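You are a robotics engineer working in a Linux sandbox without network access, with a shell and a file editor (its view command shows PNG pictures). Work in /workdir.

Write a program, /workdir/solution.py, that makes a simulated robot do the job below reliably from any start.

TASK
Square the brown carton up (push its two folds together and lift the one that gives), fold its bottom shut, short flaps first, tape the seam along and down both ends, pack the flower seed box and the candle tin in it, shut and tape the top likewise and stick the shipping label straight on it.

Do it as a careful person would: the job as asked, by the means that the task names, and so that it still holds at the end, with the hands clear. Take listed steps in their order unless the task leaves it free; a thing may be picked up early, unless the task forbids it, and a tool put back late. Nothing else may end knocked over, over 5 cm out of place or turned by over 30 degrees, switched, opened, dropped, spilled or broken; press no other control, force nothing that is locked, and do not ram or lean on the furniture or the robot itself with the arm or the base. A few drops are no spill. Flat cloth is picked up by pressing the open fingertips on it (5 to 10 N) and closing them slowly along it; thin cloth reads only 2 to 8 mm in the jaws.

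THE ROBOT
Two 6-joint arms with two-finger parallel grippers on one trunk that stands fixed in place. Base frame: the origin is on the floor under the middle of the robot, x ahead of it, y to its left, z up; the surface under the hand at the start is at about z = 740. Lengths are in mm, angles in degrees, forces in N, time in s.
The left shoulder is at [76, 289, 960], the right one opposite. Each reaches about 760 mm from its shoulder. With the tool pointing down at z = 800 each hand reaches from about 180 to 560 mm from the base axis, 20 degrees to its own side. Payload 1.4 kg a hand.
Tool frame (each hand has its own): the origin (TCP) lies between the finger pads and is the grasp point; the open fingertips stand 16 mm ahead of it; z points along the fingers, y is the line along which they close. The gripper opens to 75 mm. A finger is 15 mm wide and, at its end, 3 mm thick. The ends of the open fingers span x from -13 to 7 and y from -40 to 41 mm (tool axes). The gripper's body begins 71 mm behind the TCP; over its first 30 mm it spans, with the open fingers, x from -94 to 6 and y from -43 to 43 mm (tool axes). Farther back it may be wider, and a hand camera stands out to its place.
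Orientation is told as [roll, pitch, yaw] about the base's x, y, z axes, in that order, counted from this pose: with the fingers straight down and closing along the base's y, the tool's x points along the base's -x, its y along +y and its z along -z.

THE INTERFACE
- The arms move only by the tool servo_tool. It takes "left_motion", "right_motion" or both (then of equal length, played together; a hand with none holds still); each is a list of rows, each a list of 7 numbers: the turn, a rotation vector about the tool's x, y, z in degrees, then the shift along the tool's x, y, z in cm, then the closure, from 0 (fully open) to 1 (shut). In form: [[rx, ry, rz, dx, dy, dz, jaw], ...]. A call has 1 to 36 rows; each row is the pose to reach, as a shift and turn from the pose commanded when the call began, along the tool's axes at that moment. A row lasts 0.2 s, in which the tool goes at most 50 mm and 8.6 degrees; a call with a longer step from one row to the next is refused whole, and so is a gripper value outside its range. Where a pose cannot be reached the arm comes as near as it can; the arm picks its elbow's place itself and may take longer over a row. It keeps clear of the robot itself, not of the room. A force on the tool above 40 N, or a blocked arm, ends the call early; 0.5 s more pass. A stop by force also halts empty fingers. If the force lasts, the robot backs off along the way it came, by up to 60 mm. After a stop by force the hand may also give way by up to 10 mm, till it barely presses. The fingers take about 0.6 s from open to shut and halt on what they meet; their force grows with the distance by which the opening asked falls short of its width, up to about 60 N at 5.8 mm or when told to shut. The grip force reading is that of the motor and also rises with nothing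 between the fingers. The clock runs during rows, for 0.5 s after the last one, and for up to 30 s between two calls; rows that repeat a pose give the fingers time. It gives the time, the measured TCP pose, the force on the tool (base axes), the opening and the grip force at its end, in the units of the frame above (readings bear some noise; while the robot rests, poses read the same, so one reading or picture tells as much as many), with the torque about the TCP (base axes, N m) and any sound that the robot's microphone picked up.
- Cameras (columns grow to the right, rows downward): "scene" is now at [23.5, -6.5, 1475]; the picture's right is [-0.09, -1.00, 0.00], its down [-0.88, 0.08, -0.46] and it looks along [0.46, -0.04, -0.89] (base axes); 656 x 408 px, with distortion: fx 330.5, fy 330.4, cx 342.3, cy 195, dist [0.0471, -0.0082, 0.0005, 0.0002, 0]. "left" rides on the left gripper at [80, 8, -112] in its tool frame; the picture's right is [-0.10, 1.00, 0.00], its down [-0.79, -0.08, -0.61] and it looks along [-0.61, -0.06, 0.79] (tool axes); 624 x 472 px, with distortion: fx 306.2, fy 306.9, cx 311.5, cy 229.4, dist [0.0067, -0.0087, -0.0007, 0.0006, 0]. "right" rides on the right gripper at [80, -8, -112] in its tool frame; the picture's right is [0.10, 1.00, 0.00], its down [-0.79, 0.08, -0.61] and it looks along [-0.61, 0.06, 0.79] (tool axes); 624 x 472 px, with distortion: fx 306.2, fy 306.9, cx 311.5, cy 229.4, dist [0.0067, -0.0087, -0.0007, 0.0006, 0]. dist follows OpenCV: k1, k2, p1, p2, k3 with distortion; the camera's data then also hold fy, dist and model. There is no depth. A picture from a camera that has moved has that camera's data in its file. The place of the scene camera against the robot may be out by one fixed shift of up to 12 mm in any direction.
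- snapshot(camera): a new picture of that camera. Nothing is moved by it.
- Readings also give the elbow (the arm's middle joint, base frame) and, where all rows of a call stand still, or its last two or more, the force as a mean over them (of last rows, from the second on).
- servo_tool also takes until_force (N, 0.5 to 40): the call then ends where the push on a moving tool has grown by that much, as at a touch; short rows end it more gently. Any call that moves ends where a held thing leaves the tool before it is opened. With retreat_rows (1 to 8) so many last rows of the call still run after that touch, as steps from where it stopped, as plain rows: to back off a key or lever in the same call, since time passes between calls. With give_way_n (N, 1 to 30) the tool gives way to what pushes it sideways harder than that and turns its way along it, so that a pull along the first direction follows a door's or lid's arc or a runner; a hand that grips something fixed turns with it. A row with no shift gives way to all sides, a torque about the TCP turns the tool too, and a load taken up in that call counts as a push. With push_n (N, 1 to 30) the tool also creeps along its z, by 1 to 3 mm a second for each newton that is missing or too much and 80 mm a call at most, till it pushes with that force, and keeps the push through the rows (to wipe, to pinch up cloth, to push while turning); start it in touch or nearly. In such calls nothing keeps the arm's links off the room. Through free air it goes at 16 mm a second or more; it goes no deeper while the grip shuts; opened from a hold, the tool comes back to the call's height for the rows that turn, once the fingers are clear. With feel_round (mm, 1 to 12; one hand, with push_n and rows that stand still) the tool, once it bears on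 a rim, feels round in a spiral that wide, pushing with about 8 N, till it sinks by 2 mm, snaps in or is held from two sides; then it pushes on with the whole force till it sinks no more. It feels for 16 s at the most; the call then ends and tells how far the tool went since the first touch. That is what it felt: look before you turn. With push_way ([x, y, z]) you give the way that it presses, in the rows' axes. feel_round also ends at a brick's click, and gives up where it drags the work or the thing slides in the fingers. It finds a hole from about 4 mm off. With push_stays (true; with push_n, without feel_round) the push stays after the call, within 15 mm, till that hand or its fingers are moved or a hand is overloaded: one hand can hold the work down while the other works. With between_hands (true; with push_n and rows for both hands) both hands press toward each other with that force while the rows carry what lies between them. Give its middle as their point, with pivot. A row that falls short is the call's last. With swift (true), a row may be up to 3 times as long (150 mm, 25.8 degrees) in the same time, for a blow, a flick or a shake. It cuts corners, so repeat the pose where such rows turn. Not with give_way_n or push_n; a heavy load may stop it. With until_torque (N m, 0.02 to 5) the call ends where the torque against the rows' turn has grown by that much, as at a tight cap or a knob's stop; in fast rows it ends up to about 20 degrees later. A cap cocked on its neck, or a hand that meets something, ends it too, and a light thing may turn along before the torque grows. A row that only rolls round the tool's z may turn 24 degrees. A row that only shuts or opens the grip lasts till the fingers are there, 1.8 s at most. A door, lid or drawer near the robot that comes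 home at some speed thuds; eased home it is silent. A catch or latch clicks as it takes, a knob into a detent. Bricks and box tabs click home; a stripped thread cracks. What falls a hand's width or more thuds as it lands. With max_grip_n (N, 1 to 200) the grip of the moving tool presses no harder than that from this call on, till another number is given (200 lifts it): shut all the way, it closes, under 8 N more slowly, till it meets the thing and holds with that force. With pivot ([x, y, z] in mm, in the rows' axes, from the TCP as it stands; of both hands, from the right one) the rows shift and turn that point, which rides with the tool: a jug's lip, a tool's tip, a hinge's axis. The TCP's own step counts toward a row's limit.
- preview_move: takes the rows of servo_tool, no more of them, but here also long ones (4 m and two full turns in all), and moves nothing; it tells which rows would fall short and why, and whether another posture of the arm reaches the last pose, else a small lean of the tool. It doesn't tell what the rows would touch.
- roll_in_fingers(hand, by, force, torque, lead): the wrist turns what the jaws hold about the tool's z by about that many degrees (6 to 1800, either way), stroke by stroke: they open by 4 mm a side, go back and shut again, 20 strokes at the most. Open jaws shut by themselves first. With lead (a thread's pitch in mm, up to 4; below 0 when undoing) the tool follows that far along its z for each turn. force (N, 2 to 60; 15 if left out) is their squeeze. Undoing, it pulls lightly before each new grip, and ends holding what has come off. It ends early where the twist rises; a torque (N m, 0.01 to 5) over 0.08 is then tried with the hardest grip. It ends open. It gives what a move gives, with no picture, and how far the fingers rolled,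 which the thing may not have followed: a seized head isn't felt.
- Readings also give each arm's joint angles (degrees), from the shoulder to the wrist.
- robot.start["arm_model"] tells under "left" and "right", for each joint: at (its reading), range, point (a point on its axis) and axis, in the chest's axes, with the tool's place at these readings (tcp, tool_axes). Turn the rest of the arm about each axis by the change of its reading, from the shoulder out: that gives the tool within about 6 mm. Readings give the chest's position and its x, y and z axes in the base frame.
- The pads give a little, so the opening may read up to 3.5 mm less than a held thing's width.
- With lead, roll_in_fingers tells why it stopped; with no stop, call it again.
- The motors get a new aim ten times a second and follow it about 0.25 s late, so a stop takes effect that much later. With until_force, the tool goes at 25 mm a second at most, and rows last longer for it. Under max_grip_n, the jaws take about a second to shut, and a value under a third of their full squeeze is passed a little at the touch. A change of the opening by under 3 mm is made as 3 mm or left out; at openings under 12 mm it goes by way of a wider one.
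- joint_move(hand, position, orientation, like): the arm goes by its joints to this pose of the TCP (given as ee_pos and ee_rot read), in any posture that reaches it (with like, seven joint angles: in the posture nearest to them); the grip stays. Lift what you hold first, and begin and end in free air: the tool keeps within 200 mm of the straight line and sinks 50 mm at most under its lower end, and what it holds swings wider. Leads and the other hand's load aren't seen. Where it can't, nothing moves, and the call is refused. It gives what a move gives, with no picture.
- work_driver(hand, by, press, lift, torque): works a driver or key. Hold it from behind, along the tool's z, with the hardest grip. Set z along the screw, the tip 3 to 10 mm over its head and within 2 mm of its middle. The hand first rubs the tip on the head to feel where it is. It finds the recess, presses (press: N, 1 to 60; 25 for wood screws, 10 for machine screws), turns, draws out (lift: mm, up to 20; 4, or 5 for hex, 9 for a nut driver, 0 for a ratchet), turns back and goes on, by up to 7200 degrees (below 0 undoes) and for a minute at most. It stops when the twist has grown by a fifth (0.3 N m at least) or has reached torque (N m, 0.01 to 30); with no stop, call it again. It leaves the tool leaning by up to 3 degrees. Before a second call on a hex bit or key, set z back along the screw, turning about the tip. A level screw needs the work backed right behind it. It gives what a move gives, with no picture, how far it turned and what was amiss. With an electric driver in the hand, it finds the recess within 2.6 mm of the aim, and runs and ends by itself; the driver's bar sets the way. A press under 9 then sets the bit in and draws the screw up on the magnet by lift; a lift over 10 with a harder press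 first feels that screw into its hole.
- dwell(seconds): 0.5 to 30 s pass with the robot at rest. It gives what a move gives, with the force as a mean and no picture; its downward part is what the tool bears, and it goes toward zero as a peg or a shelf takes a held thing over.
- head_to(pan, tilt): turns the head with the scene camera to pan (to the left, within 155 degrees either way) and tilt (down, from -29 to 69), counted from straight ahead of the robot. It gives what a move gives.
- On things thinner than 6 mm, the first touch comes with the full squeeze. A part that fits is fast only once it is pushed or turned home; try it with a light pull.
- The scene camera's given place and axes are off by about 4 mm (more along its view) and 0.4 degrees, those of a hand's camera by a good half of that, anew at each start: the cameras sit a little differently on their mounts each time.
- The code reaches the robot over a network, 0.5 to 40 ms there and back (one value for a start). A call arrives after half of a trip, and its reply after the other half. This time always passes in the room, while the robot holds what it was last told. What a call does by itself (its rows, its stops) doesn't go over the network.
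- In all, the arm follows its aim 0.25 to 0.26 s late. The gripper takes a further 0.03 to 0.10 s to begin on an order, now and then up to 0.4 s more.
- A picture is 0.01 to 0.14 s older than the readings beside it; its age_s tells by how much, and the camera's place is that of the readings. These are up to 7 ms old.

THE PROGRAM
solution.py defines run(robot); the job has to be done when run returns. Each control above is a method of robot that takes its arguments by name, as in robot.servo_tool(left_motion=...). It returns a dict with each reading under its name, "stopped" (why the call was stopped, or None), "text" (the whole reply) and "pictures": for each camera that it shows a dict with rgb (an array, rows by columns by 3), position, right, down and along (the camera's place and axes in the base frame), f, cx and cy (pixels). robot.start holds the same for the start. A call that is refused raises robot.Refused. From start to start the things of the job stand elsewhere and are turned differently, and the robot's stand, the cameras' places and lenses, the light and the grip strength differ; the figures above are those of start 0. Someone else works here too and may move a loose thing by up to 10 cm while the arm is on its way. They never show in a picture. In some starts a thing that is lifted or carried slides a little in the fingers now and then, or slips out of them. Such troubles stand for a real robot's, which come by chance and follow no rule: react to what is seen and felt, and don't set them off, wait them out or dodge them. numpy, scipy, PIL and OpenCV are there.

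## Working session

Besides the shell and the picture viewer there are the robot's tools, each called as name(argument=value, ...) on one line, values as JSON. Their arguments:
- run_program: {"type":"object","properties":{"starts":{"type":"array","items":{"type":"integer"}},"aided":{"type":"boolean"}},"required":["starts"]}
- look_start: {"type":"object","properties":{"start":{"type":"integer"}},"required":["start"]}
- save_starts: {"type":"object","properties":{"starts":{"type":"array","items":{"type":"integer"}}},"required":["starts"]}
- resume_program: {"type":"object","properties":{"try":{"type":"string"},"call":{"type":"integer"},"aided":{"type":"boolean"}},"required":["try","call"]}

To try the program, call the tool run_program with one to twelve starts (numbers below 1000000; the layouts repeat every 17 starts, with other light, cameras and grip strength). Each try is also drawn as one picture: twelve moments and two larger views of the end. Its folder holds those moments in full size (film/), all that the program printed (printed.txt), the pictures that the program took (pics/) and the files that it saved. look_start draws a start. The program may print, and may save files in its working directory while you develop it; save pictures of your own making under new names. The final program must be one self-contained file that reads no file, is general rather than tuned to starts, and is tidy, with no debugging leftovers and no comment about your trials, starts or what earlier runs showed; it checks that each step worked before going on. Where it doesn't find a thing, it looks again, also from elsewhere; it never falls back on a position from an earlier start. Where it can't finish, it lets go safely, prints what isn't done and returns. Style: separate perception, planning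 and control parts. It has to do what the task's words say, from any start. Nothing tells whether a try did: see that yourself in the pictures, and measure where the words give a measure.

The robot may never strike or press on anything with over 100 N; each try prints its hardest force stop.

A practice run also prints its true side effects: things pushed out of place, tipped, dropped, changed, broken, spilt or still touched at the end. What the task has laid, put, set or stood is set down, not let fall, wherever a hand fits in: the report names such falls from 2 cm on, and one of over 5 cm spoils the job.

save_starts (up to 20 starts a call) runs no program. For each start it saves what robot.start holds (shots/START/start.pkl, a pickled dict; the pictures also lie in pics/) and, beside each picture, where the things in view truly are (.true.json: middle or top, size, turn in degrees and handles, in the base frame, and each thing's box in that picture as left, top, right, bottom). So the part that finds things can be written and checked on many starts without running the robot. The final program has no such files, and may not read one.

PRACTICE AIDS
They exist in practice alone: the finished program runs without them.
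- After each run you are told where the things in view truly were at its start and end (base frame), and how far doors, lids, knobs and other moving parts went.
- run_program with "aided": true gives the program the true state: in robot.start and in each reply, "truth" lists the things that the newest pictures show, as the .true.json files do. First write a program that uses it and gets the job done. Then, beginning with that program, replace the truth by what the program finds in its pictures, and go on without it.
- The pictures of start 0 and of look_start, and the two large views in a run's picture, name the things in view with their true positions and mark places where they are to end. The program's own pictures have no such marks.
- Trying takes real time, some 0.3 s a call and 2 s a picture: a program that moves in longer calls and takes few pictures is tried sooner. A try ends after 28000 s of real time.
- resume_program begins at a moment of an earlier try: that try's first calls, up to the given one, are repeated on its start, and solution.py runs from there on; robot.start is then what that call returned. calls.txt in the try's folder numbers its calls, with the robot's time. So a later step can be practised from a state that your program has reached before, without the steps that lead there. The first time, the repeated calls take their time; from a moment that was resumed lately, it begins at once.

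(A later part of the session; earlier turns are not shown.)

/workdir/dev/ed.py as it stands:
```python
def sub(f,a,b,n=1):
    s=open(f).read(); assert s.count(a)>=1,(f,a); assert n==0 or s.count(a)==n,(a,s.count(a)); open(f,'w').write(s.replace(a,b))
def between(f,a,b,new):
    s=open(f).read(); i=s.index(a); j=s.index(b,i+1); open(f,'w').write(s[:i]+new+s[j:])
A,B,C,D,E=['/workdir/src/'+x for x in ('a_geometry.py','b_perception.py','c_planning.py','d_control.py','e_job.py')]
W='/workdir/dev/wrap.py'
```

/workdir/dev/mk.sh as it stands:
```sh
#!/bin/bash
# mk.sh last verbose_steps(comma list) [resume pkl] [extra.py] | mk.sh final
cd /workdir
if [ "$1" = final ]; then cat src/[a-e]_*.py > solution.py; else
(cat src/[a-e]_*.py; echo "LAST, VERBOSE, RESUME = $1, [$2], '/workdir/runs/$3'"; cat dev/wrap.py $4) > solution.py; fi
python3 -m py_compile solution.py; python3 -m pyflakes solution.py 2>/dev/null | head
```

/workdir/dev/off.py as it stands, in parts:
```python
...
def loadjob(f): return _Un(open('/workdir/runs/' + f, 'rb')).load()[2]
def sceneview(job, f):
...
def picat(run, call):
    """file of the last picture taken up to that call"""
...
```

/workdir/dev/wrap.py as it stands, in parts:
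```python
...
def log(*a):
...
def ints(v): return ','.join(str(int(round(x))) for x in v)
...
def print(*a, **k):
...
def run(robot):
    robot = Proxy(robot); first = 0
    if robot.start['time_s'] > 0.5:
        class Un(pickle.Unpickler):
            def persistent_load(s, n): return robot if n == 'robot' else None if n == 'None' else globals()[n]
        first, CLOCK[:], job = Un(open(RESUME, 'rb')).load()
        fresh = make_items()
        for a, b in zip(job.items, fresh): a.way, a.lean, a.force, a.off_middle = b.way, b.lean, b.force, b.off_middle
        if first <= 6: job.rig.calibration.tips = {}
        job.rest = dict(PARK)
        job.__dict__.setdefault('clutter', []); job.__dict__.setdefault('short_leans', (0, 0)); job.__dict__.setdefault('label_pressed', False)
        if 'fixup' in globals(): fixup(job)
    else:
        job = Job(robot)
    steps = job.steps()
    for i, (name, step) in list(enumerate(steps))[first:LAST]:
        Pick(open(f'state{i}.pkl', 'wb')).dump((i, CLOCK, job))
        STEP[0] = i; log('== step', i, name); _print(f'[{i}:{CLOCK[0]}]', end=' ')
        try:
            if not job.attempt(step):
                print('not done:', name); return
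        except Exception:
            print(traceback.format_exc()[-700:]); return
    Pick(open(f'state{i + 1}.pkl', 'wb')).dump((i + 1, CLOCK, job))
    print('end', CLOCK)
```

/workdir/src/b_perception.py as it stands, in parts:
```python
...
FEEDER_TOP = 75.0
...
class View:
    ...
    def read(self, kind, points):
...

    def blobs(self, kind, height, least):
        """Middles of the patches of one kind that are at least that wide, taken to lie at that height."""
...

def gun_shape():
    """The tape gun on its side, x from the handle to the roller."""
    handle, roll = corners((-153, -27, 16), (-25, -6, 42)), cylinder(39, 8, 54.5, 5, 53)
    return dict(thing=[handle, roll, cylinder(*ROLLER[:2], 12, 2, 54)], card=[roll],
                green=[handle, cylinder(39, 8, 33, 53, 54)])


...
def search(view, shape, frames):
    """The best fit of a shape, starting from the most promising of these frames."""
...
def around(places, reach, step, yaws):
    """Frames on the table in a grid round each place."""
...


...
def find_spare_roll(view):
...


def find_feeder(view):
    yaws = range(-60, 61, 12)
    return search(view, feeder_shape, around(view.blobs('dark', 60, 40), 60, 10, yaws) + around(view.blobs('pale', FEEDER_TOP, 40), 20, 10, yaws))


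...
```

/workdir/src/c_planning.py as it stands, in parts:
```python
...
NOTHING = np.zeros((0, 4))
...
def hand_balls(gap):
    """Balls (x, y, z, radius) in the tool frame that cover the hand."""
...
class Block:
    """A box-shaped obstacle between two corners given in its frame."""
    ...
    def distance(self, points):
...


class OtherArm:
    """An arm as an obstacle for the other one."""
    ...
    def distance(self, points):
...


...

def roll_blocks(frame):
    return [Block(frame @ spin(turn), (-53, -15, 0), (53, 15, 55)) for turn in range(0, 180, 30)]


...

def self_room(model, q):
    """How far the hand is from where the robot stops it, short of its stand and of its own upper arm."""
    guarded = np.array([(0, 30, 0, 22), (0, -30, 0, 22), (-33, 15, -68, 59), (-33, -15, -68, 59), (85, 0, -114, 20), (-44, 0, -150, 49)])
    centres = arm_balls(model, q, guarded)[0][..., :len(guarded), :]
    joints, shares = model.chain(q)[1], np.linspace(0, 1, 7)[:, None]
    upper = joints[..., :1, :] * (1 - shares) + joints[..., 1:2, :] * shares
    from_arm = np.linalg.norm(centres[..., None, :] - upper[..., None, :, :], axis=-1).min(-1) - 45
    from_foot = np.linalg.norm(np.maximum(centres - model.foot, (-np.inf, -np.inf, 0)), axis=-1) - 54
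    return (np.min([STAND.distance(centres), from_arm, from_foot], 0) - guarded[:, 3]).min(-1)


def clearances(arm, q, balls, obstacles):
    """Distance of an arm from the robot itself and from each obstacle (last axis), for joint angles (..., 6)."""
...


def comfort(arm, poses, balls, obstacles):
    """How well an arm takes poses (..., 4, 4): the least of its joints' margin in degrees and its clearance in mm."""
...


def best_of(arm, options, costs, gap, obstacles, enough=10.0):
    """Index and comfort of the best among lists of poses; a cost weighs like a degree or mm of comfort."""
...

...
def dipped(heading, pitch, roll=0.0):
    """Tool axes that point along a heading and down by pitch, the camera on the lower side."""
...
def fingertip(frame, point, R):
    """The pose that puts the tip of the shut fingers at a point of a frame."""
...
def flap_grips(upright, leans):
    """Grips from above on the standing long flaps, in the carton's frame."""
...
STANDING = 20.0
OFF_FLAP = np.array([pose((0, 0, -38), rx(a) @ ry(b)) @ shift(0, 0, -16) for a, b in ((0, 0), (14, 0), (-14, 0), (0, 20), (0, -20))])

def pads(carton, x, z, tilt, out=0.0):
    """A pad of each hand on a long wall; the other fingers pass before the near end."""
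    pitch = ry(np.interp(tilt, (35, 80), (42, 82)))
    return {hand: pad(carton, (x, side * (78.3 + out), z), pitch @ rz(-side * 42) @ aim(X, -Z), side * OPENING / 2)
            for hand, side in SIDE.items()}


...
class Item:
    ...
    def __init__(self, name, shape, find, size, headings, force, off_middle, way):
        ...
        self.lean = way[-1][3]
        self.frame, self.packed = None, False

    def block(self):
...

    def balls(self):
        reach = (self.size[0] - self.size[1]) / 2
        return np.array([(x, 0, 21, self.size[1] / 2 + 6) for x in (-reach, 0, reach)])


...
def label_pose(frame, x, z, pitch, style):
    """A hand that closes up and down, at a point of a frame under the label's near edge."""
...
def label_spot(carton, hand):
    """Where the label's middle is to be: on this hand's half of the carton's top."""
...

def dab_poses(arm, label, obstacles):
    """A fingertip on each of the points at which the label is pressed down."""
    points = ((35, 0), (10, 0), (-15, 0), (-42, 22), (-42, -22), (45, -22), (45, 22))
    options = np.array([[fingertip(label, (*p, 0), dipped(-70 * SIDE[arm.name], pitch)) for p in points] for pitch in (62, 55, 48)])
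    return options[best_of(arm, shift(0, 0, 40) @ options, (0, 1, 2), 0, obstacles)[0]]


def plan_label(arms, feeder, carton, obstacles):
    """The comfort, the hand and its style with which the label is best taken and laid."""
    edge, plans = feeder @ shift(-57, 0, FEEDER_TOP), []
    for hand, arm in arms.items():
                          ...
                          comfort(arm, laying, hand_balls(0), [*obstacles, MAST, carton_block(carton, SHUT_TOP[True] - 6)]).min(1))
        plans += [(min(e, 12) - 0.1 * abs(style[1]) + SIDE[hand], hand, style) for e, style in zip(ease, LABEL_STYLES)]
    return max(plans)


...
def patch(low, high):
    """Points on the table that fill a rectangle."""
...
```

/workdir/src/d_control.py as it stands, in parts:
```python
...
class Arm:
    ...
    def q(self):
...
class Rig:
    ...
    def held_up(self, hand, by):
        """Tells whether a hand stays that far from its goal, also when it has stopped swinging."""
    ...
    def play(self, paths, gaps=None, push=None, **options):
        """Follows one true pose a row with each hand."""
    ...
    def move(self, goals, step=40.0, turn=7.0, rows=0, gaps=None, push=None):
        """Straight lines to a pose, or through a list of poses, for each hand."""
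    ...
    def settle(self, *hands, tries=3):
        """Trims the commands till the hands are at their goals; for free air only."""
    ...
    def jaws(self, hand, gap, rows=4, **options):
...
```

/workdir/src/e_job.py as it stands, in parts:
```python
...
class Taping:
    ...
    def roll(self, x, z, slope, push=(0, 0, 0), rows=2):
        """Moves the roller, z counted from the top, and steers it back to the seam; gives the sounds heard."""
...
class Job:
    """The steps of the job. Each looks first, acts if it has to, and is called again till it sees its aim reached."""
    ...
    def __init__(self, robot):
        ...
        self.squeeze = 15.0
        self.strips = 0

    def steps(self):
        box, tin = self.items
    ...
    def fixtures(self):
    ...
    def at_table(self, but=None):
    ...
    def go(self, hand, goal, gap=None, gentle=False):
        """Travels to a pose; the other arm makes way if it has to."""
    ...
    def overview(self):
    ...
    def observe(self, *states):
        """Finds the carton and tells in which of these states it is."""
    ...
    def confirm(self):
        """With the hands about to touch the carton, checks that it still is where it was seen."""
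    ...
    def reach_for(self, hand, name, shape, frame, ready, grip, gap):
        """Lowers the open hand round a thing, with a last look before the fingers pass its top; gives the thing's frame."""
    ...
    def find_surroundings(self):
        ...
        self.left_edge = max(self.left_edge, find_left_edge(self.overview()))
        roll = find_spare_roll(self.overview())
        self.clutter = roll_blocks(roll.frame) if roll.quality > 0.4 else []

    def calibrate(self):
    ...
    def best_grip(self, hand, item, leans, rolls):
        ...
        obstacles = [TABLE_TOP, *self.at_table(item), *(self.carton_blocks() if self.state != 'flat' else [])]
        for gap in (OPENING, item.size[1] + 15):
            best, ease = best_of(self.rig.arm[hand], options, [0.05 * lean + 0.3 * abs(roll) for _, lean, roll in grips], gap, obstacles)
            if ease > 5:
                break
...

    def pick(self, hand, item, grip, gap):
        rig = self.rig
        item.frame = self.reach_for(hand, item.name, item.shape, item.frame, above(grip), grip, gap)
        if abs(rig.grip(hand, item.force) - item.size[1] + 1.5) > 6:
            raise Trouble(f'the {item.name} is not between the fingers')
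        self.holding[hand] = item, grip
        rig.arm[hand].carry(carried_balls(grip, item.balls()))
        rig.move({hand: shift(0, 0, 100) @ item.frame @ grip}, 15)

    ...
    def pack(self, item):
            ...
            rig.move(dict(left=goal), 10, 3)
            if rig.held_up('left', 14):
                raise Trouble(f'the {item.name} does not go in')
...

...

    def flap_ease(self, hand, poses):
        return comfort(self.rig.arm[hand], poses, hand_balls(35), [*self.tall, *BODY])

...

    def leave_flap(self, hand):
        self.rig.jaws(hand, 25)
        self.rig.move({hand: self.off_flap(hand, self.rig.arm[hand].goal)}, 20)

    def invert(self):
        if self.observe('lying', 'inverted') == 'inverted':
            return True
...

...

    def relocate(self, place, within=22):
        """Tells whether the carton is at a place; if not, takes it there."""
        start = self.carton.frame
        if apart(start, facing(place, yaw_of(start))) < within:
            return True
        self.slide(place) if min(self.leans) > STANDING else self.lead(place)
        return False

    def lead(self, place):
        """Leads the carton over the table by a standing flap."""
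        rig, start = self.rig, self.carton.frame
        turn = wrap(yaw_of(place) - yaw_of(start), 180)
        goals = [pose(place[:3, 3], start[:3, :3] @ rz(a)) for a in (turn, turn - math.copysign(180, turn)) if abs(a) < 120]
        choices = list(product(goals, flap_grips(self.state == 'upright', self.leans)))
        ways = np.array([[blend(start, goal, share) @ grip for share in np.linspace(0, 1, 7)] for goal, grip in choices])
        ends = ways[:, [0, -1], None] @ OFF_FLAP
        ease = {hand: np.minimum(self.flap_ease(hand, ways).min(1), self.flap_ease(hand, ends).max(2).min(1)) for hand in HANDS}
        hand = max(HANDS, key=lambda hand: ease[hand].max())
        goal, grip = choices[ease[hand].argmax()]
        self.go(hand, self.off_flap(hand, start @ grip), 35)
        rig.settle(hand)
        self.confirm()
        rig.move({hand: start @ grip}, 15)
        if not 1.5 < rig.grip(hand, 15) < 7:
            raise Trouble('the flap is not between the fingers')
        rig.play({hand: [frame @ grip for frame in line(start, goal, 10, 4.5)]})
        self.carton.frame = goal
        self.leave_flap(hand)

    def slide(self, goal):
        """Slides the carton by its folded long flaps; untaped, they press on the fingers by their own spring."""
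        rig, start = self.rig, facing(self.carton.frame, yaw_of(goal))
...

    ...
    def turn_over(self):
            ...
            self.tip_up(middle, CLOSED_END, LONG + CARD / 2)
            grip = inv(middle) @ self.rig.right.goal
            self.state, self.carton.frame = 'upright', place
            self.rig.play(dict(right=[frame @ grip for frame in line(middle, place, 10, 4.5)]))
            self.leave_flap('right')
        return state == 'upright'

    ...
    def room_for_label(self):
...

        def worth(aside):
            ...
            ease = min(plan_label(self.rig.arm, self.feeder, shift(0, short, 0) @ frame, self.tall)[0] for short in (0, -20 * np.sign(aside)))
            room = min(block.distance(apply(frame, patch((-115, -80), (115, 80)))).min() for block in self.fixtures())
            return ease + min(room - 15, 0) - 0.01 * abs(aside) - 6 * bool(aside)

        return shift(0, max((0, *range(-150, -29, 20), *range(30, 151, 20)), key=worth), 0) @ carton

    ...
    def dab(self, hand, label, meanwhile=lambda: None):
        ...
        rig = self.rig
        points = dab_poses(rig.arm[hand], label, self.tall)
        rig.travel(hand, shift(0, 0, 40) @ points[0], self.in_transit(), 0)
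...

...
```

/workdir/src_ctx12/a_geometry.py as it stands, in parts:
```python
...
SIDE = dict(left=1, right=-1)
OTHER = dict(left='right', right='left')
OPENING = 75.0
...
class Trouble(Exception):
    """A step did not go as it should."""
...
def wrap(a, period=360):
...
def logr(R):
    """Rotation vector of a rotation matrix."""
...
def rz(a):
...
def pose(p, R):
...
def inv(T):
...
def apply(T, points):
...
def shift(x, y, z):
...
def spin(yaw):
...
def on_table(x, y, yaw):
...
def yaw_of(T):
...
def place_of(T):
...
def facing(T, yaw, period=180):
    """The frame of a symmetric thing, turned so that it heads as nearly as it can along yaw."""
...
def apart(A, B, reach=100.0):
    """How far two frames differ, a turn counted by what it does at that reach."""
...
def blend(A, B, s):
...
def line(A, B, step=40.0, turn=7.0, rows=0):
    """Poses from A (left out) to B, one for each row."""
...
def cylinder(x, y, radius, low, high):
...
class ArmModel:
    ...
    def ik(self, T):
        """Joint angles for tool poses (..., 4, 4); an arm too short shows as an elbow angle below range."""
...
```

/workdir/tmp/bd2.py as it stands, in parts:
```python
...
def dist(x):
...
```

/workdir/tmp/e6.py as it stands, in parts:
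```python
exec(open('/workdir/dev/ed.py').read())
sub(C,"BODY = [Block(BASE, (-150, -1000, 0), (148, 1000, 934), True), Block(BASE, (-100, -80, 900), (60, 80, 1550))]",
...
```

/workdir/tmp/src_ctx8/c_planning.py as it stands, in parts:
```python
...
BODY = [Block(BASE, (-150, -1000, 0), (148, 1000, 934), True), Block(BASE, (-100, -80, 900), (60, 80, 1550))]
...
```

View /workdir/tmp/a.png

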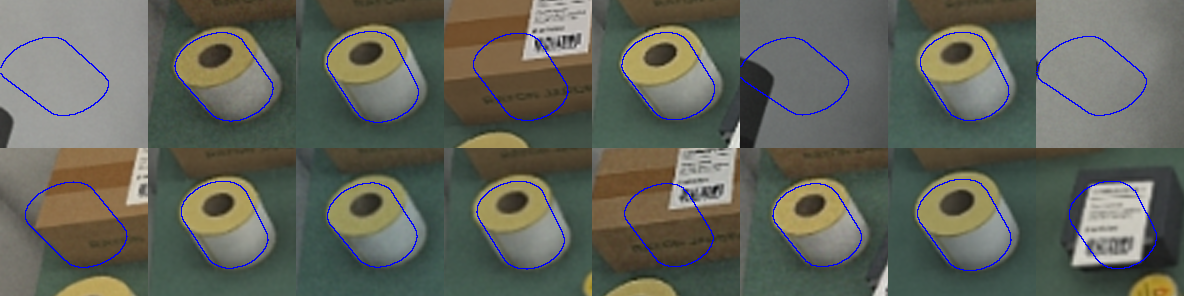

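```bash
cd /workdir && cat > tmp/t.py <<'E'
exec(open('/workdir/dev/off.py').read())
def shp(): return dict(thing=[cylinder(0,0,50,0,80)],card=[cylinder(0,0,50,79,80)])
for run in sorted(glob.glob('/workdir/runs/09[38]_*')+glob.glob('/workdir/runs/087_*')):
    run=os.path.basename(run); job=loadjob(run+'/state3.pkl'); v=sceneview(job,picat(run,54))
    sides=v.blobs('pale',30,20)
    ps=[p for p in v.blobs('card',80,50) if p[1]>150 and any(math.dist(p[:2],q[:2])<70 for q in sides)]
    s=search(v,shp,around(ps,10,10,[0]))
    s2=search(v,shp,around([p for p in sides if p[1]>150],60,10,[0]))
    print(run,len(ps),place_of(s.frame) if ps else None,round(s.quality,2),place_of(s2.frame),round(s2.quality,2))
run='098_start81'; job=loadjob(run+'/state14.pkl')
print([(c,place_of(find_feeder(sceneview(job,picat(run,c))).frame).round().tolist()) for c in (164,260,286,380,476,645,715,807,874,891)])
E
python3 tmp/t.py
```

```text
087_start48 0 None -1.0 [708.9 227.    9.9] 0.82
087_start49 0 None -1.0 [604.1 373.2  19.4] 0.86
087_start51 0 None -1.0 [551.3 373.7   9.5] 0.91
087_start52 0 None -1.0 [709.1 225.7  23.1] 0.81
087_start55 0 None -1.0 [604.7 328.8  14.8] 0.87
087_start57 1 [441.9 692.9 -14.8] 0.23 [606.1 272.1   5.9] 0.84
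093_start58 0 None -1.0 [655.  275.9  -0.2] 0.85
093_start59 0 None -1.0 [653.1 323.2  17.3] 0.84
093_start60 0 None -1.0 [705.5 231.4   9.2] 0.82
093_start61 0 None -1.0 [556.4 323.9   3.5] 0.91
093_start62 0 None -1.0 [655.9 274.2  43.8] 0.83
093_start63 0 None -1.0 [601.  324.3  20.7] 0.88
093_start69 0 None -1.0 [708.6 224.9   7.5] 0.81
093_start72 0 None -1.0 [603.8 326.2  20.9] 0.87
098_start68 1 [550.4 372.9  10.3] 0.91 [550.3 373.   -4.8] 0.91
098_start70 0 None -1.0 [656.4 224.2   8.5] 0.81
098_start71 0 None -1.0 [608.9 282.8 -16.5] 0.86
098_start73 0 None -1.0 [710.7 222.6   7.6] 0.81
098_start78 0 None -1.0 [553.9 322.4   5.5] 0.89
098_start79 0 None -1.0 [653.  272.4  29.1] 0.83
098_start81 0 None -1.0 [603.7 227.   -6.4] 0.86
098_start83 0 None -1.0 [605.5 372.9  23.2] 0.86
[(164, [532.0, 24.0, -14.0]), (260, [533.0, 24.0, -14.0]), (286, [533.0, 24.0, -14.0]), (380, [534.0, 23.0, -14.0]), (476, [533.0, 24.0, -14.0]), (645, [533.0, 24.0, -14.0]), (715, [532.0, 24.0, -14.0]), (807, [532.0, 24.0, -14.0]), (874, [533.0, 24.0, -14.0]), (891, [551.0, -2.0, 5.0])]
```

```bash
cd /workdir && grep -n "^def \|^class " src/a_geometry.py | cut -d: -f2 | tr '\n' ' '; sed -n '/^def apply/,/^def /p;/^def apart/,/^def /p;/^def line/,/^def /p' src/a_geometry.py; cat > tmp/e.py <<'E'
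exec(open('/workdir/dev/ed.py').read())
sub(B,'''def gun_shape():''','''def printer_roll_shape():
    return dict(thing=[cylinder(0, 0, 50, 0, 80)], card=[cylinder(0, 0, 50, 79, 80)])


def gun_shape():''')
sub(B,'''def find_feeder(view):''','''def find_printer_roll(view):
    return search(view, printer_roll_shape, around([p for p in view.blobs('pale', 30, 20) if p[1] > 150], 60, 10, [0]))


def find_feeder(view):''')
sub(C,'''def roll_blocks(frame):
    return [Block(frame @ spin(turn), (-53, -15, 0), (53, 15, 55)) for turn in range(0, 180, 30)]''','''def roll_blocks(frame, height=55):
    return [Block(frame @ spin(turn), (-53, -15, 0), (53, 15, height)) for turn in range(0, 180, 30)]''')
sub(E,'''        roll = find_spare_roll(self.overview())
        self.clutter = roll_blocks(roll.frame) if roll.quality > 0.4 else []
''','''        rolls = (find_spare_roll(self.overview()), 55, 0.4), (find_printer_roll(self.overview()), 85, 0.6)
        self.clutter = [block for roll, height, least in rolls if roll.quality > least for block in roll_blocks(roll.frame, height)]
''')
sub(C,'''def self_room(model, q):''','''def carton_room(frames, obstacles):
    """How far the standing carton keeps from obstacles in all of these frames."""
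    outline = patch((-115, -80), (115, 80))
    points = np.vstack([apply(frame, outline + z * Z) for frame in frames for z in (20, FEEDER_TOP)])
    return min(obstacle.distance(points).min() for obstacle in obstacles)


def self_room(model, q):''')
sub(C,'''def pads(carton, x, z, tilt, out=0.0):''','''def carton_way(start, goal, obstacles):
    """Frames that take the standing carton from one frame to another, in a bow if something stands in the way."""
    straight = [start, *line(start, goal, 10, 4.5)]
    shares = np.sin(np.linspace(0, math.pi, len(straight)))
    bows = sorted(product((0, -20, -40), (0, -25, 25, -50, 50)), key=np.linalg.norm)
    ways = [[shift(share * x, share * y, 0) @ frame for share, frame in zip(shares, straight)] for x, y in bows]
    return np.array(max(ways, key=lambda way: round(min(carton_room(way, obstacles), 18))))


def flap_ease(arm, poses, obstacles):
    return comfort(arm, poses, hand_balls(35), obstacles)


def off_flap(arm, grip, obstacles):
    """The pose from which a flap is taken, and to which it is left."""
    return grip @ OFF_FLAP[flap_ease(arm, grip @ OFF_FLAP, obstacles).clip(max=12).argmax()]


def plan_lead(arms, start, place, grips, tall, obstacles):
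    """The hand, its grip on a flap and the way by which the carton is best led to a place."""
    turn, plans = wrap(yaw_of(place) - yaw_of(start), 180), []
    for angle in [a for a in (turn, turn - math.copysign(180, turn)) if abs(a) < 120]:
        way = carton_way(start, pose(place[:3, 3], start[:3, :3] @ rz(angle)), obstacles)
        cramped = min(carton_room(way, obstacles) - 12, 0)
        poses = way @ np.array(grips)[:, None]
        for hand, arm in arms.items():
            ends = flap_ease(arm, poses[:, [0, -1], None] @ OFF_FLAP, tall).max(2)
            ease = np.c_[flap_ease(arm, poses, tall), ends].min(1)
            plans.append((ease.max() + cramped, hand, grips[ease.argmax()], way))
    return max(plans, key=lambda plan: plan[0])[1:]


def pads(carton, x, z, tilt, out=0.0):''')
between(E,"    def flap_ease(","    def invert(",'''    def leave_flap(self, hand):
        arm = self.rig.arm[hand]
        self.rig.jaws(hand, 25)
        self.rig.move({hand: off_flap(arm, arm.goal, [*self.tall, *BODY])}, 20)

''')
between(E,"    def relocate(","    def slide(",'''    def relocate(self, place, within=22):
        """Tells whether the carton is at a place, or as near as it will get; if not, takes it there."""
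        start = self.carton.frame
        if apart(start, facing(place, yaw_of(start))) < within + 6 * min(self.nudges, 4):
            self.nudges = 0
            return True
        self.slide(place) if min(self.leans) > STANDING else self.lead(place)
        self.nudges += apart(start, self.carton.frame) < 50
        return False

    def lead(self, place):
        """Leads the carton over the table by a standing flap."""
        rig, tall = self.rig, [*self.tall, *BODY]
        grips = flap_grips(self.state == 'upright', self.leans)
        hand, grip, way = plan_lead(rig.arm, self.carton.frame, place, grips, tall, self.at_table())
        self.go(hand, off_flap(rig.arm[hand], way[0] @ grip, tall), 35)
        rig.settle(hand)
        self.confirm()
        rig.move({hand: way[0] @ grip}, 15)
        if not 1.5 < rig.grip(hand, 15) < 7:
            raise Trouble('the flap is not between the fingers')
        self.draw(hand, way)

    def draw(self, hand, way):
        """Takes the carton along a way by the flap that the hand holds, and lets go."""
        rig, arm = self.rig, self.rig.arm[hand]
        self.carton.frame = way[-1]
        rig.play({hand: list(way @ inv(way[0]) @ arm.goal)})
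        self.leave_flap(hand)

''')
sub(E,'''            grip = inv(middle) @ self.rig.right.goal
            self.state, self.carton.frame = 'upright', place
            self.rig.play(dict(right=[frame @ grip for frame in line(middle, place, 10, 4.5)]))
            self.leave_flap('right')
''','''            self.state = 'upright'
            self.draw('right', carton_way(middle, place, self.at_table()))
''')
sub(E,"        self.strips = 0\n\n    def steps","        self.strips = self.nudges = 0\n\n    def steps")
sub(E,"room = min(block.distance(apply(frame, patch((-115, -80), (115, 80)))).min() for block in self.fixtures())\n            return ease + min(room - 15, 0)","return ease + min(carton_room([frame], self.fixtures()) - 15, 0)")
sub(W,"job.__dict__.setdefault('clutter', []);","job.__dict__.setdefault('nudges', 0);")
E
python3 tmp/e.py; cat > dev/x_lead.py <<'E'
_draw = Job.draw
def draw(j, hand, way):
    a = j.rig.arm[hand]; log('DRAW', hand, 'grip', (inv(way[0]) @ a.goal)[:3, 2:].T.ravel(), 'q', ints(a.q), 'lag', ints(a.lag), place_of(way[-1])); _draw(j, hand, way)
Job.draw = draw
_leave = Job.leave_flap
def leave(j, hand):
    a = j.rig.arm[hand]; log('LEAVE', 'q', ints(a.q), 'err', a.model.ik(a.goal) - a.q, 'lag', ints(a.lag), 'turn', logr(a.goal[:3, :3] @ a.pose[:3, :3].T), 'push', a.push); _leave(j, hand)
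Job.leave_flap = leave
E
dev/mk.sh 15 "14" 098_start71/state14.pkl dev/x_lead.py
```

```text
class Trouble(Exception) def vec(*a) def unit(v) def sincos(a) def wrap(a, period=360) def rotv(v) def logr(R) def rx(a) def ry(a) def rz(a) def pose(p, R) def inv(T) def apply(T, points) def shift(x, y, z) def spin(yaw) def on_table(x, y, yaw) def yaw_of(T) def place_of(T) def facing(T, yaw, period=180) def apart(A, B, reach=100.0) def nudge(T, six) def difference(A, B) def from_rpy(r) def to_rpy(R) def aim(z, x_hint) def blend(A, B, s) def line(A, B, step=40.0, turn=7.0, rows=0) def corners(low, high) def cylinder(x, y, radius, low, high) class ArmModel def apply(T, points):
    return np.asarray(points, float) @ T[:3, :3].T + T[:3, 3]


def shift(x, y, z):
def apart(A, B, reach=100.0):
    """How far two frames differ, a turn counted by what it does at that reach."""
    return np.linalg.norm(A[:3, 3] - B[:3, 3]) + reach * np.linalg.norm(A[:3, :3] - B[:3, :3]) / math.sqrt(2)


def nudge(T, six):
def line(A, B, step=40.0, turn=7.0, rows=0):
    """Poses from A (left out) to B, one for each row."""
    n = max(1, rows, math.ceil(np.linalg.norm(B[:3, 3] - A[:3, 3]) / step),
            math.ceil(np.linalg.norm(logr(A[:3, :3].T @ B[:3, :3])) / turn))
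    return [blend(A, B, (i + 1) / n) for i in range(n)]


def corners(low, high):
```

resume_program(try="098_start71", call=775)

```text
start 71: the program ran to its end; ended at 991 s after 143 calls; force stops 0; side effects: none; picture: runs/099_start71/film.png
truly, at the start (base frame, mm): brown carton middle [471.0, -235.0, 742.0], turned -85.0 degrees; flower seed box middle [350.0, -44.0, 760.0], turned -15.0 degrees; brown carton inside top [427.0, -239.0, 818.0], turned -85.0 degrees; candle tin middle [468.0, 21.0, 761.0], turned -20.0 degrees; shipping label middle [577.0, -19.0, 815.0], turned -89.0 degrees; brown carton left bottom flap middle [383.0, -208.0, 748.0], turned to 0.0 degrees (shut 90.0, open 0.0); brown carton front bottom flap middle [383.0, -243.0, 742.0], turned to 0.0 degrees (shut 90.0, open 0.0); brown carton left wall middle [468.0, -200.0, 748.0], turned to 2.0 degrees (shut 90.0, open 0.0); brown carton back bottom flap middle [396.0, -392.0, 751.0], turned to 0.0 degrees (shut 90.0, open 0.0); brown carton back wall middle [485.0, -384.0, 751.0], turned to 178.0 degrees (shut 90.0, open 0.0); brown carton left top flap middle [553.0, -192.0, 748.0], turned to 0.0 degrees (shut 90.0, open 0.0); brown carton front top flap middle [560.0, -227.0, 742.0], turned to 0.0 degrees (shut 90.0, open 0.0); spare tape roll middle [385.0, 305.0, 764.0], turned -90.0 degrees; brown carton back top flap middle [573.0, -376.0, 751.0], turned to 0.0 degrees (shut 90.0, open 0.0); label feeder middle [603.0, -19.0, 777.0], turned -89.0 degrees; spare printer roll middle [605.0, 275.0, 780.0], turned -90.0 degrees
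truly, at the end (base frame, mm): brown carton middle [468.0, -253.0, 792.0], turned -179.0 degrees; flower seed box middle [468.0, -223.0, 767.0], turned 180.0 degrees; brown carton inside top [467.0, -176.0, 748.0], turned -179.0 degrees; candle tin middle [452.0, -157.0, 766.0], turned 148.0 degrees; shipping label middle [577.0, -19.0, 815.0], turned -89.0 degrees; spare tape roll middle [385.0, 305.0, 764.0], turned -90.0 degrees; green tape gun middle [499.0, -635.0, 769.0], turned 4.0 degrees; brown carton front top flap middle [468.0, -222.0, 866.0], turned to 53.2 degrees (shut 90.0, open 0.0); brown carton right top flap middle [391.0, -176.0, 840.0], turned to 88.2 degrees (shut 90.0, open 0.0); brown carton right wall middle [353.0, -178.0, 792.0], turned to 88.4 degrees (shut 90.0, open 0.0); spare printer roll middle [605.0, 275.0, 780.0], turned -90.0 degrees; spare tape roll middle [465.0, -805.0, 764.0], turned -90.0 degrees
truly, parts that move: brown carton left bottom flap turns from 90 (shut) to 0 (open) degrees: 0 at the start, 0 to 144.8 on the way, 89.7 at the end; brown carton front bottom flap turns from 90 (shut) to 0 (open) degrees: 0 at the start, -0.6 to 90.3 on the way, 90 at the end; brown carton left wall turns from 90 (shut) to 0 (open) degrees: 2 at the start, 2 to 135 on the way, 88.4 at the end; brown carton back bottom flap turns from 90 (shut) to 0 (open) degrees: 0 at the start, -14.7 to 90.3 on the way, 90 at the end; brown carton back wall turns from 90 (shut) to 0 (open) degrees: 178 at the start, 45 to 178 on the way, 91.6 at the end; brown carton left top flap turns from 90 (shut) to 0 (open) degrees: 0 at the start, 0 to 153.8 on the way, 92.7 at the end; brown carton front top flap turns from 90 (shut) to 0 (open) degrees: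 0 at the start, -2.1 to 90.3 on the way, 53.2 at the end; brown carton back top flap turns from 90 (shut) to 0 (open) degrees: 0 at the start, -0.2 to 85.3 on the way, 49.8 at the end
[14:775] end [918, 990.7]
```

```bash
cd /workdir && grep -A2 "DRAW" runs/099_start71/log.txt | cut -c1-200; grep "find carton" runs/099_start71/log.txt
```

```text
844 922s DRAW right grip [ -0.5   0.   -0.9   0.  -76.5 158.8] q 38,7,118,35,67,-48 lag 0,1,1 [ 470. -180.  180.]
846 927s play R 472,-103,885 lag 5,0,2 F -2,-1,-2 |
846 927s LEAVE q 29,26,94,33,104,25 err [-0.1  0.3 -0.6 -0.2  0.4  0.1] lag 5,0,2 turn [-0.  -0.7 -0.4] push [0. 0. 0.]
776 844s find carton [383.7 -63.4 -90. ] [92.  2.  3. -1.] q0.78
835 908s find carton [383.9 -63.9 -89.9] [91. 87.  3. -1.] q0.86
853 936s find carton [ 464.8 -178.     0.6] [93. 85. -3.  2.] q0.84
918 991s find carton [ 464.6 -177.4    0.7] [92. 87. 46. 52.] q0.91
```

```bash
cd /workdir && cat dev/x_lead.py > tmp/x.py; cat >> tmp/x.py <<'E'
def fixup(j):
    j.flaps = (88, 0, 0); j.carton.frame = on_table(449, -167, 4)
    j.steps = lambda: [('x', lambda: (j.observe('upright'), j.relocate(j.places.top_along, 8))[1])] * 17
class Pick:
    def __init__(s, f): pass
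    def dump(s, x): pass
E
dev/mk.sh 15 "14" 098_start71/state14.pkl tmp/x.py
```

```text
(no output)
```

resume_program(try="098_start71", call=850)

```text
start 71: the program ran to its end; ended at 1017 s after 77 calls; force stops 0; side effects: none; picture: runs/100_start71/film.png
truly, at the start (base frame, mm): brown carton middle [471.0, -235.0, 742.0], turned -85.0 degrees; flower seed box middle [350.0, -44.0, 760.0], turned -15.0 degrees; brown carton inside top [427.0, -239.0, 818.0], turned -85.0 degrees; candle tin middle [468.0, 21.0, 761.0], turned -20.0 degrees; shipping label middle [577.0, -19.0, 815.0], turned -89.0 degrees; brown carton left bottom flap middle [383.0, -208.0, 748.0], turned to 0.0 degrees (shut 90.0, open 0.0); brown carton front bottom flap middle [383.0, -243.0, 742.0], turned to 0.0 degrees (shut 90.0, open 0.0); brown carton left wall middle [468.0, -200.0, 748.0], turned to 2.0 degrees (shut 90.0, open 0.0); brown carton back bottom flap middle [396.0, -392.0, 751.0], turned to 0.0 degrees (shut 90.0, open 0.0); brown carton back wall middle [485.0, -384.0, 751.0], turned to 178.0 degrees (shut 90.0, open 0.0); brown carton left top flap middle [553.0, -192.0, 748.0], turned to 0.0 degrees (shut 90.0, open 0.0); brown carton front top flap middle [560.0, -227.0, 742.0], turned to 0.0 degrees (shut 90.0, open 0.0); spare tape roll middle [385.0, 305.0, 764.0], turned -90.0 degrees; brown carton back top flap middle [573.0, -376.0, 751.0], turned to 0.0 degrees (shut 90.0, open 0.0); label feeder middle [603.0, -19.0, 777.0], turned -89.0 degrees; spare printer roll middle [605.0, 275.0, 780.0], turned -90.0 degrees
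truly, at the end (base frame, mm): brown carton middle [464.0, -243.0, 792.0], turned -174.0 degrees; flower seed box middle [463.0, -211.0, 767.0], turned -175.0 degrees; candle tin middle [440.0, -146.0, 766.0], turned 152.0 degrees; shipping label middle [577.0, -19.0, 815.0], turned -89.0 degrees; spare tape roll middle [385.0, 305.0, 764.0], turned -90.0 degrees; brown carton front top flap middle [464.0, -244.0, 881.0], turned to -1.5 degrees (shut 90.0, open 0.0); green tape gun middle [499.0, -635.0, 769.0], turned 4.0 degrees; brown carton right top flap middle [380.0, -174.0, 842.0], turned to 86.3 degrees (shut 90.0, open 0.0); brown carton right wall middle [343.0, -179.0, 792.0], turned to 88.4 degrees (shut 90.0, open 0.0); spare printer roll middle [605.0, 275.0, 780.0], turned -90.0 degrees; spare tape roll middle [465.0, -805.0, 764.0], turned -90.0 degrees
truly, parts that move: brown carton left bottom flap turns from 90 (shut) to 0 (open) degrees: 0 at the start, 0 to 89.9 on the way, 89.7 at the end; brown carton front bottom flap turns from 90 (shut) to 0 (open) degrees: 0 at the start, 0 to 90.2 on the way, 90 at the end; brown carton left wall turns from 90 (shut) to 0 (open) degrees: 2 at the start, 2 to 88.4 on the way, 88.4 at the end; brown carton back bottom flap turns from 90 (shut) to 0 (open) degrees: 0 at the start, 0 to 0 on the way, 0 at the end; brown carton back wall turns from 90 (shut) to 0 (open) degrees: 178 at the start, 91.6 to 178 on the way, 91.6 at the end; brown carton left top flap turns from 90 (shut) to 0 (open) degrees: 0 at the start, 0 to 150.9 on the way, 91.4 at the end; brown carton front top flap turns from 90 (shut) to 0 (open) degrees: 0 at the start, -1.5 to 0.7 on the way, -1.5 at the end; brown carton back top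 flap turns from 90 (shut) to 0 (open) degrees: 0 at the start, -0.4 to 3.8 on the way, 1.4 at the end
[14:775] end [852, 1016.9]
```

```bash
cd /workdir && grep -A3 "DRAW" runs/100_start71/log.txt | cut -c1-200; grep "find carton" runs/100_start71/log.txt
```

```text
787 949s DRAW right grip [  0.5  -0.   -0.9   0.  -76.5 158.8] q 9,13,112,25,92,4 lag -1,0,-1 [ 470. -180.    0.]
789 951s play R 470,-248,890 lag 7,-8,-3 F -3,0,0 |
789 951s LEAVE q 8,16,108,28,93,5 err [-1.   0.4  0.7 -2.5  0.9  1.3] lag 7,-8,-3 turn [-0.  -1.5 -2.5] push [0. 0. 0.]
793 954s play R 453,-257,938 lag -3,0,-4 F -1,0,-1 |
--
805 969s DRAW right grip [  0.5  -0.   -0.9   0.  -76.5 158.8] q 9,14,111,25,92,3 lag -1,0,1 [ 470. -180.   -0.]
807 971s play R 470,-248,887 lag 7,-8,-1 F -3,1,0 |
807 971s LEAVE q 8,16,108,28,93,5 err [-1.1  0.2  0.5 -2.1  0.9  1.4] lag 7,-8,-1 turn [ 0.1 -1.5 -2.7] push [0. 0. 0.]
811 974s play R 452,-255,936 lag -2,-2,-3 F 1,0,-1 |
--
821 988s DRAW right grip [  0.5   0.   -0.9   0.  -76.5 158.8] q 9,14,111,25,92,3 lag 0,0,0 [ 470. -180.   -0.]
823 990s play R 470,-247,888 lag 7,-9,-2 F -4,2,0 |
823 990s LEAVE q 8,16,108,28,92,5 err [-1.   0.3  0.6 -2.2  1.2  1.3] lag 7,-9,-2 turn [-0.2 -1.5 -2.7] push [0. 0. 0.]
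827 993s play R 453,-256,938 lag -3,-1,-4 F 0,0,-1 |
--
843 1010s DRAW right grip [  0.5  -0.   -0.9   0.  -76.5 158.8] q 8,14,111,25,91,2 lag -1,2,-2 [ 470. -180.   -0.]
845 1011s play R 471,-248,891 lag 6,-8,-4 F -3,1,0 |
845 1011s LEAVE q 8,15,108,27,92,5 err [-0.7  0.7  0.4 -1.9  1.6  1.6] lag 6,-8,-4 turn [-0.5 -1.  -2.9] push [0. 0. 0.]
849 1014s play R 453,-256,940 lag -3,0,-6 F 0,0,0 |
776 844s find carton [ 449.4 -167.4    4.4] [92. 86. -2.  2.] q0.84
796 957s find carton [ 452.6 -168.9    4.8] [92. 86. -2.  0.] q0.84
814 977s find carton [ 453.2 -168.7    5.2] [93. 88. -2.  0.] q0.84
830 996s find carton [ 453.2 -167.1    5.5] [92. 87. -2. -0.] q0.84
852 1017s find carton [ 453.9 -168.1    5.5] [92. 86. -2. -0.] q0.84
```

```bash
cd /workdir && for r in runs/098_*; do echo $r $(awk '/== step 12/,/== step 14/' $r/log.txt | grep "held_up\| grip left [0-9]" | cut -d' ' -f4- | tr '\n' ' ' | grep -o "left [0-9.]* \([-0-9,]* \)\{5\}"); done; cat > tmp/e.py <<'E'
exec(open('/workdir/dev/ed.py').read())
between(E,"    def relocate(","    def lead(",'''    def relocate(self, place, within=22):
        """Tells whether the carton is at a place; if not, takes it there, aiming past it once it has fallen short."""
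        start = self.carton.frame
        place = facing(place, yaw_of(start))
        off = apart(start, place)
        if off < within + 6 * np.clip(self.nudges - 1, 0, 4):
            self.nudges = 0
            return True
        goal = blend(start, place, 1 + min(self.nudges, 1) * 14 / off)
        self.slide(goal) if min(self.leans) > STANDING else self.lead(goal)
        self.nudges += 1
        return False

''')
sub(E,'''        for gap in (OPENING, item.size[1] + 15):
            best, ease = best_of(self.rig.arm[hand], options, [0.05 * lean + 0.3 * abs(roll) for _, lean, roll in grips], gap, obstacles)
''','''        costs = [0.05 * lean + 0.3 * abs(roll) + 5 * item.failures_with(grip) for grip, lean, roll in grips]
        for gap in (OPENING, item.size[1] + 15):
            best, ease = best_of(self.rig.arm[hand], options, costs, gap, obstacles)
''')
sub(E,'''        item.frame = self.reach_for(hand, item.name''','''        item.tried.append(item.frame @ grip)
        item.frame = self.reach_for(hand, item.name''')
sub(E,'''        self.holding[hand] = item, grip
''','''        self.holding[hand], item.tried = (item, grip), []
''')
sub(C,"        self.frame, self.packed = None, False\n","        self.frame, self.packed, self.tried = None, False, []\n")
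sub(C,'''    def balls(self):
        reach''','''    def failures_with(self, grip):
        return sum(apart(self.frame @ grip, other) < 45 for other in self.tried)

    def balls(self):
        reach''')
between(C,"def dab_poses(","def plan_label(",'''def dab_poses(arm, label, obstacles):
    """A fingertip on each of the points at which the label is pressed down, and the arm's comfort there."""
    points = ((35, 0), (10, 0), (-15, 0), (-42, 22), (-42, -22), (45, -22), (45, 22))
    options = np.array([[fingertip(label, (*p, 0), dipped(-70 * SIDE[arm.name], pitch)) for p in points] for pitch in (62, 55, 48)])
    best, ease = best_of(arm, shift(0, 0, 40) @ options, (0, 1, 2), 0, obstacles)
    return options[best], ease


''')
sub(E,"points = dab_poses(rig.arm[hand], label, self.tall)","points, _ = dab_poses(rig.arm[hand], label, self.tall)")
E
python3 tmp/e.py; cat > tmp/t.py <<'E'
exec(open('/workdir/dev/off.py').read())
for run,c in (('098_start73',None),('098_start71',(465,-178,0)),('098_start81',(450,-150,4)),('093_start58',None),('093_start60',None)):
    j=loadjob(run+('/state14.pkl' if c else '/state16.pkl')); c0=on_table(*c) if c else facing(j.carton.frame,0); print(run,place_of(c0))
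    for dx,dy in [(0,y) for y in (-70,-50,-30,0,30,70,110,150)]+[(-50,y) for y in (-50,0,50,100,150)]+[(-100,y) for y in (-50,0,50,100)]:
        f=shift(dx,dy,0)@c0; e,h,st=plan_label(j.rig.arm,j.feeder,f,j.tall)
        o=j.rig.arm[OTHER[h]]; P,pe=dab_poses(o,label_spot(f,h),j.tall)
        a=j.rig.arm[h]; q=a.model.ik(label_pose(label_spot(f,h)@shift(-49,0,0),0,17,30,st))
        gap=clearances(o,o.model.ik(P[0]),hand_balls(0),[OtherArm(a.model,q,0,NOTHING)])[-1]
        r=carton_room([f],j.fixtures())
        if r>5 and (c or run=='098_start73' or not(dx or dy)): print('  ',dx,dy,round(e),h,st,'pin',round(pe),'gap',round(gap),'room',round(r))
E
python3 tmp/t.py
```

```text
runs/098_start68 left 41.3 6,-4,6 2,1,-2 2,1,-2 3,2,-2 2,2,-4 left 54.2 0,0,6 0,0,1 -1,0,-2 -4,3,-3 1,-1,-1
runs/098_start70 left 41.4 3,-3,6 0,-1,-3 0,1,-2 1,2,-3 0,2,-3 left 54.4 2,-2,6 -1,1,-1 -1,1,-6 -4,4,-5 -1,1,-1
runs/098_start71 left 41.4 0,-1,-2 2,0,-2 2,0,1 2,1,-2 1,1,-4 left 54.5 -1,0,2 -1,0,-3 -1,0,-2 -1,3,-2 1,0,-2
runs/098_start73 left 41.2 2,-2,10 3,0,1 2,1,-4 1,3,-4 1,3,-3 left 54.5 2,1,4 -1,-1,-1 -2,0,-3 -4,2,-4 0,0,-2
runs/098_start78 left 41.4 -1,-1,3 0,0,0 0,0,-2 1,2,-4 1,2,-5
runs/098_start79 left 41.4 -1,-3,0 1,0,-2 1,0,-5 1,1,-5 1,1,-4 left 54.5 -1,-1,2 -1,0,-1 -2,1,-2 -5,5,-6 0,-1,-2
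runs/098_start81 left 41.5 0,-3,-1 3,0,-2 3,1,-2 3,0,-3 0,0,-4 left 54.8 0,-3,1 0,1,-6 -1,2,-8 -5,6,-8 -1,0,-3
runs/098_start83 left 41.3 -2,-2,4 1,0,-4 2,2,-4 2,2,-4 2,2,-3 left 54.2 3,-3,5 -3,1,-6 -4,3,-8 -7,8,-10 -6,2,-5 left 54.2 1,0,2 -2,0,1 -2,2,-5 -2,4,-4 -1,2,-5
098_start73 [ 456.3 -168.3    4.7]
   0 -70 6 right (-1, -12) pin -31 gap 3 room 68
   0 -50 4 right (-1, -24) pin -23 gap -11 room 57
   0 -30 -15 right (-1, -24) pin -16 gap -1 room 47
   0 0 -26 left (1, -24) pin 20 gap 44 room 32
   0 30 -31 right (1, 0) pin -3 gap 46 room 27
   0 70 -26 right (1, 24) pin 6 gap 45 room 22
   0 110 -12 right (1, 24) pin 13 gap 45 room 18
   0 150 4 right (1, 12) pin 11 gap 46 room 16
   -50 -50 1 right (-1, -24) pin -8 gap 16 room 100
   -50 0 -5 right (1, 24) pin -1 gap 45 room 78
   -50 50 -8 right (1, 24) pin 13 gap 45 room 73
   -50 100 0 right (1, 12) pin 13 gap 46 room 69
   -50 150 4 right (1, 24) pin 13 gap 47 room 65
   -100 -50 -7 right (1, 24) pin -3 gap 45 room 77
   -100 0 -10 right (-1, -24) pin 11 gap 24 room 77
   -100 50 -12 right (1, 0) pin 13 gap 47 room 77
   -100 100 -7 right (1, 12) pin 14 gap 47 room 77
098_start71 [ 465. -178.    0.]
   0 -70 10 left (1, -24) pin 21 gap 44 room 92
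   0 -50 11 left (1, -12) pin 21 gap 42 room 72
   0 -30 11 left (1, -12) pin 21 gap 42 room 52
   0 0 10 left (1, -24) pin 20 gap 44 room 22
   -50 -50 11 left (1, -12) pin 27 gap 42 room 76
   -50 0 10 left (1, -24) pin 26 gap 44 room 33
   -100 -50 1 right (-1, -24) pin -5 gap 24 room 92
   -100 0 0 right (-1, -24) pin 7 gap 24 room 67
   -100 50 -1 right (-1, -24) pin 10 gap 29 room 50
   -100 100 -13 left (-1, -24) pin 27 gap 47 room 49
098_start81 [ 450. -150.    4.]
   0 -70 10 left (1, -12) pin 22 gap 42 room 18
   0 -50 11 left (1, -12) pin 21 gap 42 room 22
   0 -30 11 left (1, -12) pin 21 gap 42 room 26
   0 0 13 left (1, 0) pin 20 gap 40 room 18
   -50 -50 11 left (1, -12) pin 27 gap 42 room 66
   -50 0 13 left (1, 0) pin 25 gap 40 room 29
   -100 -50 -14 right (1, 24) pin 8 gap 45 room 72
   -100 0 -17 right (-1, -12) pin 11 gap 34 room 45
   -100 50 -17 right (-1, -12) pin 12 gap 38 room 15
   -100 100 -17 right (-1, -12) pin 19 gap 38 room 10
093_start58 [ 435.9 -115.2   14.8]
   0 0 9 right (-1, -12) pin 13 gap 29 room 47
093_start60 [ 436.2 -112.3   14.3]
   0 0 11 left (1, -12) pin 21 gap 42 room 32
```

```bash
cd /workdir && cat > tmp/e.py <<'E'
exec(open('/workdir/dev/ed.py').read())
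sub(E,"rig.held_up('left', 14)","rig.held_up('left', 18)")
sub(C,'''        plans += [(min(e, 12) - 0.1''','''        pinning = dab_poses(arms[OTHER[hand]], label_spot(carton, hand), obstacles)[1]
        plans += [(min(e, pinning, 12) - 0.1''')
sub(E,"*range(30, 151, 20))","*range(30, 211, 20))")
E
python3 tmp/e.py; dev/mk.sh 17 "" 098_start73/state16.pkl
```

```text
(no output)
```

resume_program(try="098_start73", call=1235)

```text
start 73: the program ran to its end; ended at 1341 s after 163 calls; force stops 0; side effects: none; picture: runs/101_start73/film.png
truly, at the start (base frame, mm): brown carton middle [475.0, -182.0, 742.0], turned -65.0 degrees; flower seed box middle [421.0, 6.0, 760.0], turned 166.0 degrees; brown carton inside top [435.0, -201.0, 818.0], turned -65.0 degrees; candle tin middle [580.0, 129.0, 761.0], turned 157.0 degrees; shipping label middle [657.0, -62.0, 815.0], turned -60.0 degrees; brown carton left bottom flap middle [383.0, -186.0, 748.0], turned to 0.0 degrees (shut 90.0, open 0.0); brown carton front bottom flap middle [395.0, -220.0, 742.0], turned to 0.0 degrees (shut 90.0, open 0.0); brown carton left wall middle [460.0, -150.0, 748.0], turned to 2.0 degrees (shut 90.0, open 0.0); brown carton back bottom flap middle [459.0, -355.0, 751.0], turned to 0.0 degrees (shut 90.0, open 0.0); brown carton back wall middle [539.0, -317.0, 751.0], turned to 178.0 degrees (shut 90.0, open 0.0); brown carton left top flap middle [537.0, -114.0, 748.0], turned to 0.0 degrees (shut 90.0, open 0.0); brown carton front top flap middle [555.0, -144.0, 742.0], turned to 0.0 degrees (shut 90.0, open 0.0); spare tape roll middle [485.0, 255.0, 764.0], turned -90.0 degrees; brown carton back top flap middle [620.0, -279.0, 751.0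], turned to 0.0 degrees (shut 90.0, open 0.0); label feeder middle [679.0, -49.0, 777.0], turned -60.0 degrees
truly, at the end (base frame, mm): brown carton middle [507.0, 16.0, 792.0], turned 174.0 degrees; flower seed box middle [507.0, 47.0, 767.0], turned -10.0 degrees; brown carton inside top [516.0, 92.0, 748.0], turned 174.0 degrees; candle tin middle [502.0, 114.0, 766.0], turned -91.0 degrees; shipping label middle [510.0, 70.0, 845.0], turned -96.0 degrees; brown carton right top flap middle [439.0, 102.0, 839.0], turned to 90.0 degrees (shut 90.0, open 0.0); brown carton right wall middle [401.0, 105.0, 792.0], turned to 87.4 degrees (shut 90.0, open 0.0); spare tape roll middle [485.0, 255.0, 764.0], turned -90.0 degrees; brown carton back top flap middle [514.0, 131.0, 843.0], turned to 90.2 degrees (shut 90.0, open 0.0); brown carton back wall middle [518.0, 169.0, 792.0], turned to 92.6 degrees (shut 90.0, open 0.0); brown carton front top flap middle [511.0, 54.0, 843.0], turned to 90.3 degrees (shut 90.0, open 0.0); brown carton back bottom flap middle [514.0, 131.0, 742.0], turned to 90.0 degrees (shut 90.0, open 0.0)
truly, parts that move: brown carton left bottom flap turns from 90 (shut) to 0 (open) degrees: 0 at the start, 0 to 144.4 on the way, 89.7 at the end; brown carton front bottom flap turns from 90 (shut) to 0 (open) degrees: 0 at the start, -0.6 to 90.3 on the way, 90 at the end; brown carton left wall turns from 90 (shut) to 0 (open) degrees: 2 at the start, 2 to 135 on the way, 87.4 at the end; brown carton back bottom flap turns from 90 (shut) to 0 (open) degrees: 0 at the start, -11.9 to 90.3 on the way, 90 at the end; brown carton back wall turns from 90 (shut) to 0 (open) degrees: 178 at the start, 45 to 178 on the way, 92.6 at the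 end; brown carton left top flap turns from 90 (shut) to 0 (open) degrees: 0 at the start, 0 to 146.6 on the way, 90 at the end; brown carton front top flap turns from 90 (shut) to 0 (open) degrees: 0 at the start, -2.3 to 90.3 on the way, 90.3 at the end; brown carton back top flap turns from 90 (shut) to 0 (open) degrees: 0 at the start, -0.9 to 90.3 on the way, 90.2 at the end
[16:1235] end [1398, 1340.9]
```

```bash
cd /workdir && grep -v held_up runs/101_start73/log.txt | cut -c1-160
```

```text
1235 1185s == step 16 stick the label on
1236 1185s find carton [ 456.4 -168.1    4.5] [93. 89. 79. 86.] q0.95
1236 1185s find shipping label [654.1 -61.5  28.8] [] q0.90
1241 1191s   refit q0.94 d1
1254 1209s find carton [479.   42.1  -6.4] [92. 85. 82. 79.] q0.94
1254 1209s find shipping label [654.5 -61.4  32.3] [] q0.90
1263 1217s   refit q0.93 d1
1276 1228s find carton [498.3  76.5  -6.2] [93. 89. 83. 85.] q0.92
1276 1228s find shipping label [654.9 -60.7  31.7] [] q0.91
1281 1234s   refit q0.90 d0
1294 1245s find carton [511.7  93.8  -7.5] [93. 86. 82. 85.] q0.88
1294 1245s find shipping label [655.5 -60.2  32.4] [] q0.90
1301 1257s   refit q0.97 d7
1301 1257s approach right shipping label [658.3 -60.5  30.1]
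1303 1258s label [656.1 -62.9  30.2] z 3.1
1317 1268s grip right 0.6
1322 1276s find carton [511.3  93.6  -7.6] [93. 88. 83. 84.] q0.89
1398 1341s find carton [511.8  93.5  -7.4] [93. 91. 83. 86.] q0.62
1398 1341s !! end [1398, 1340.9]
```

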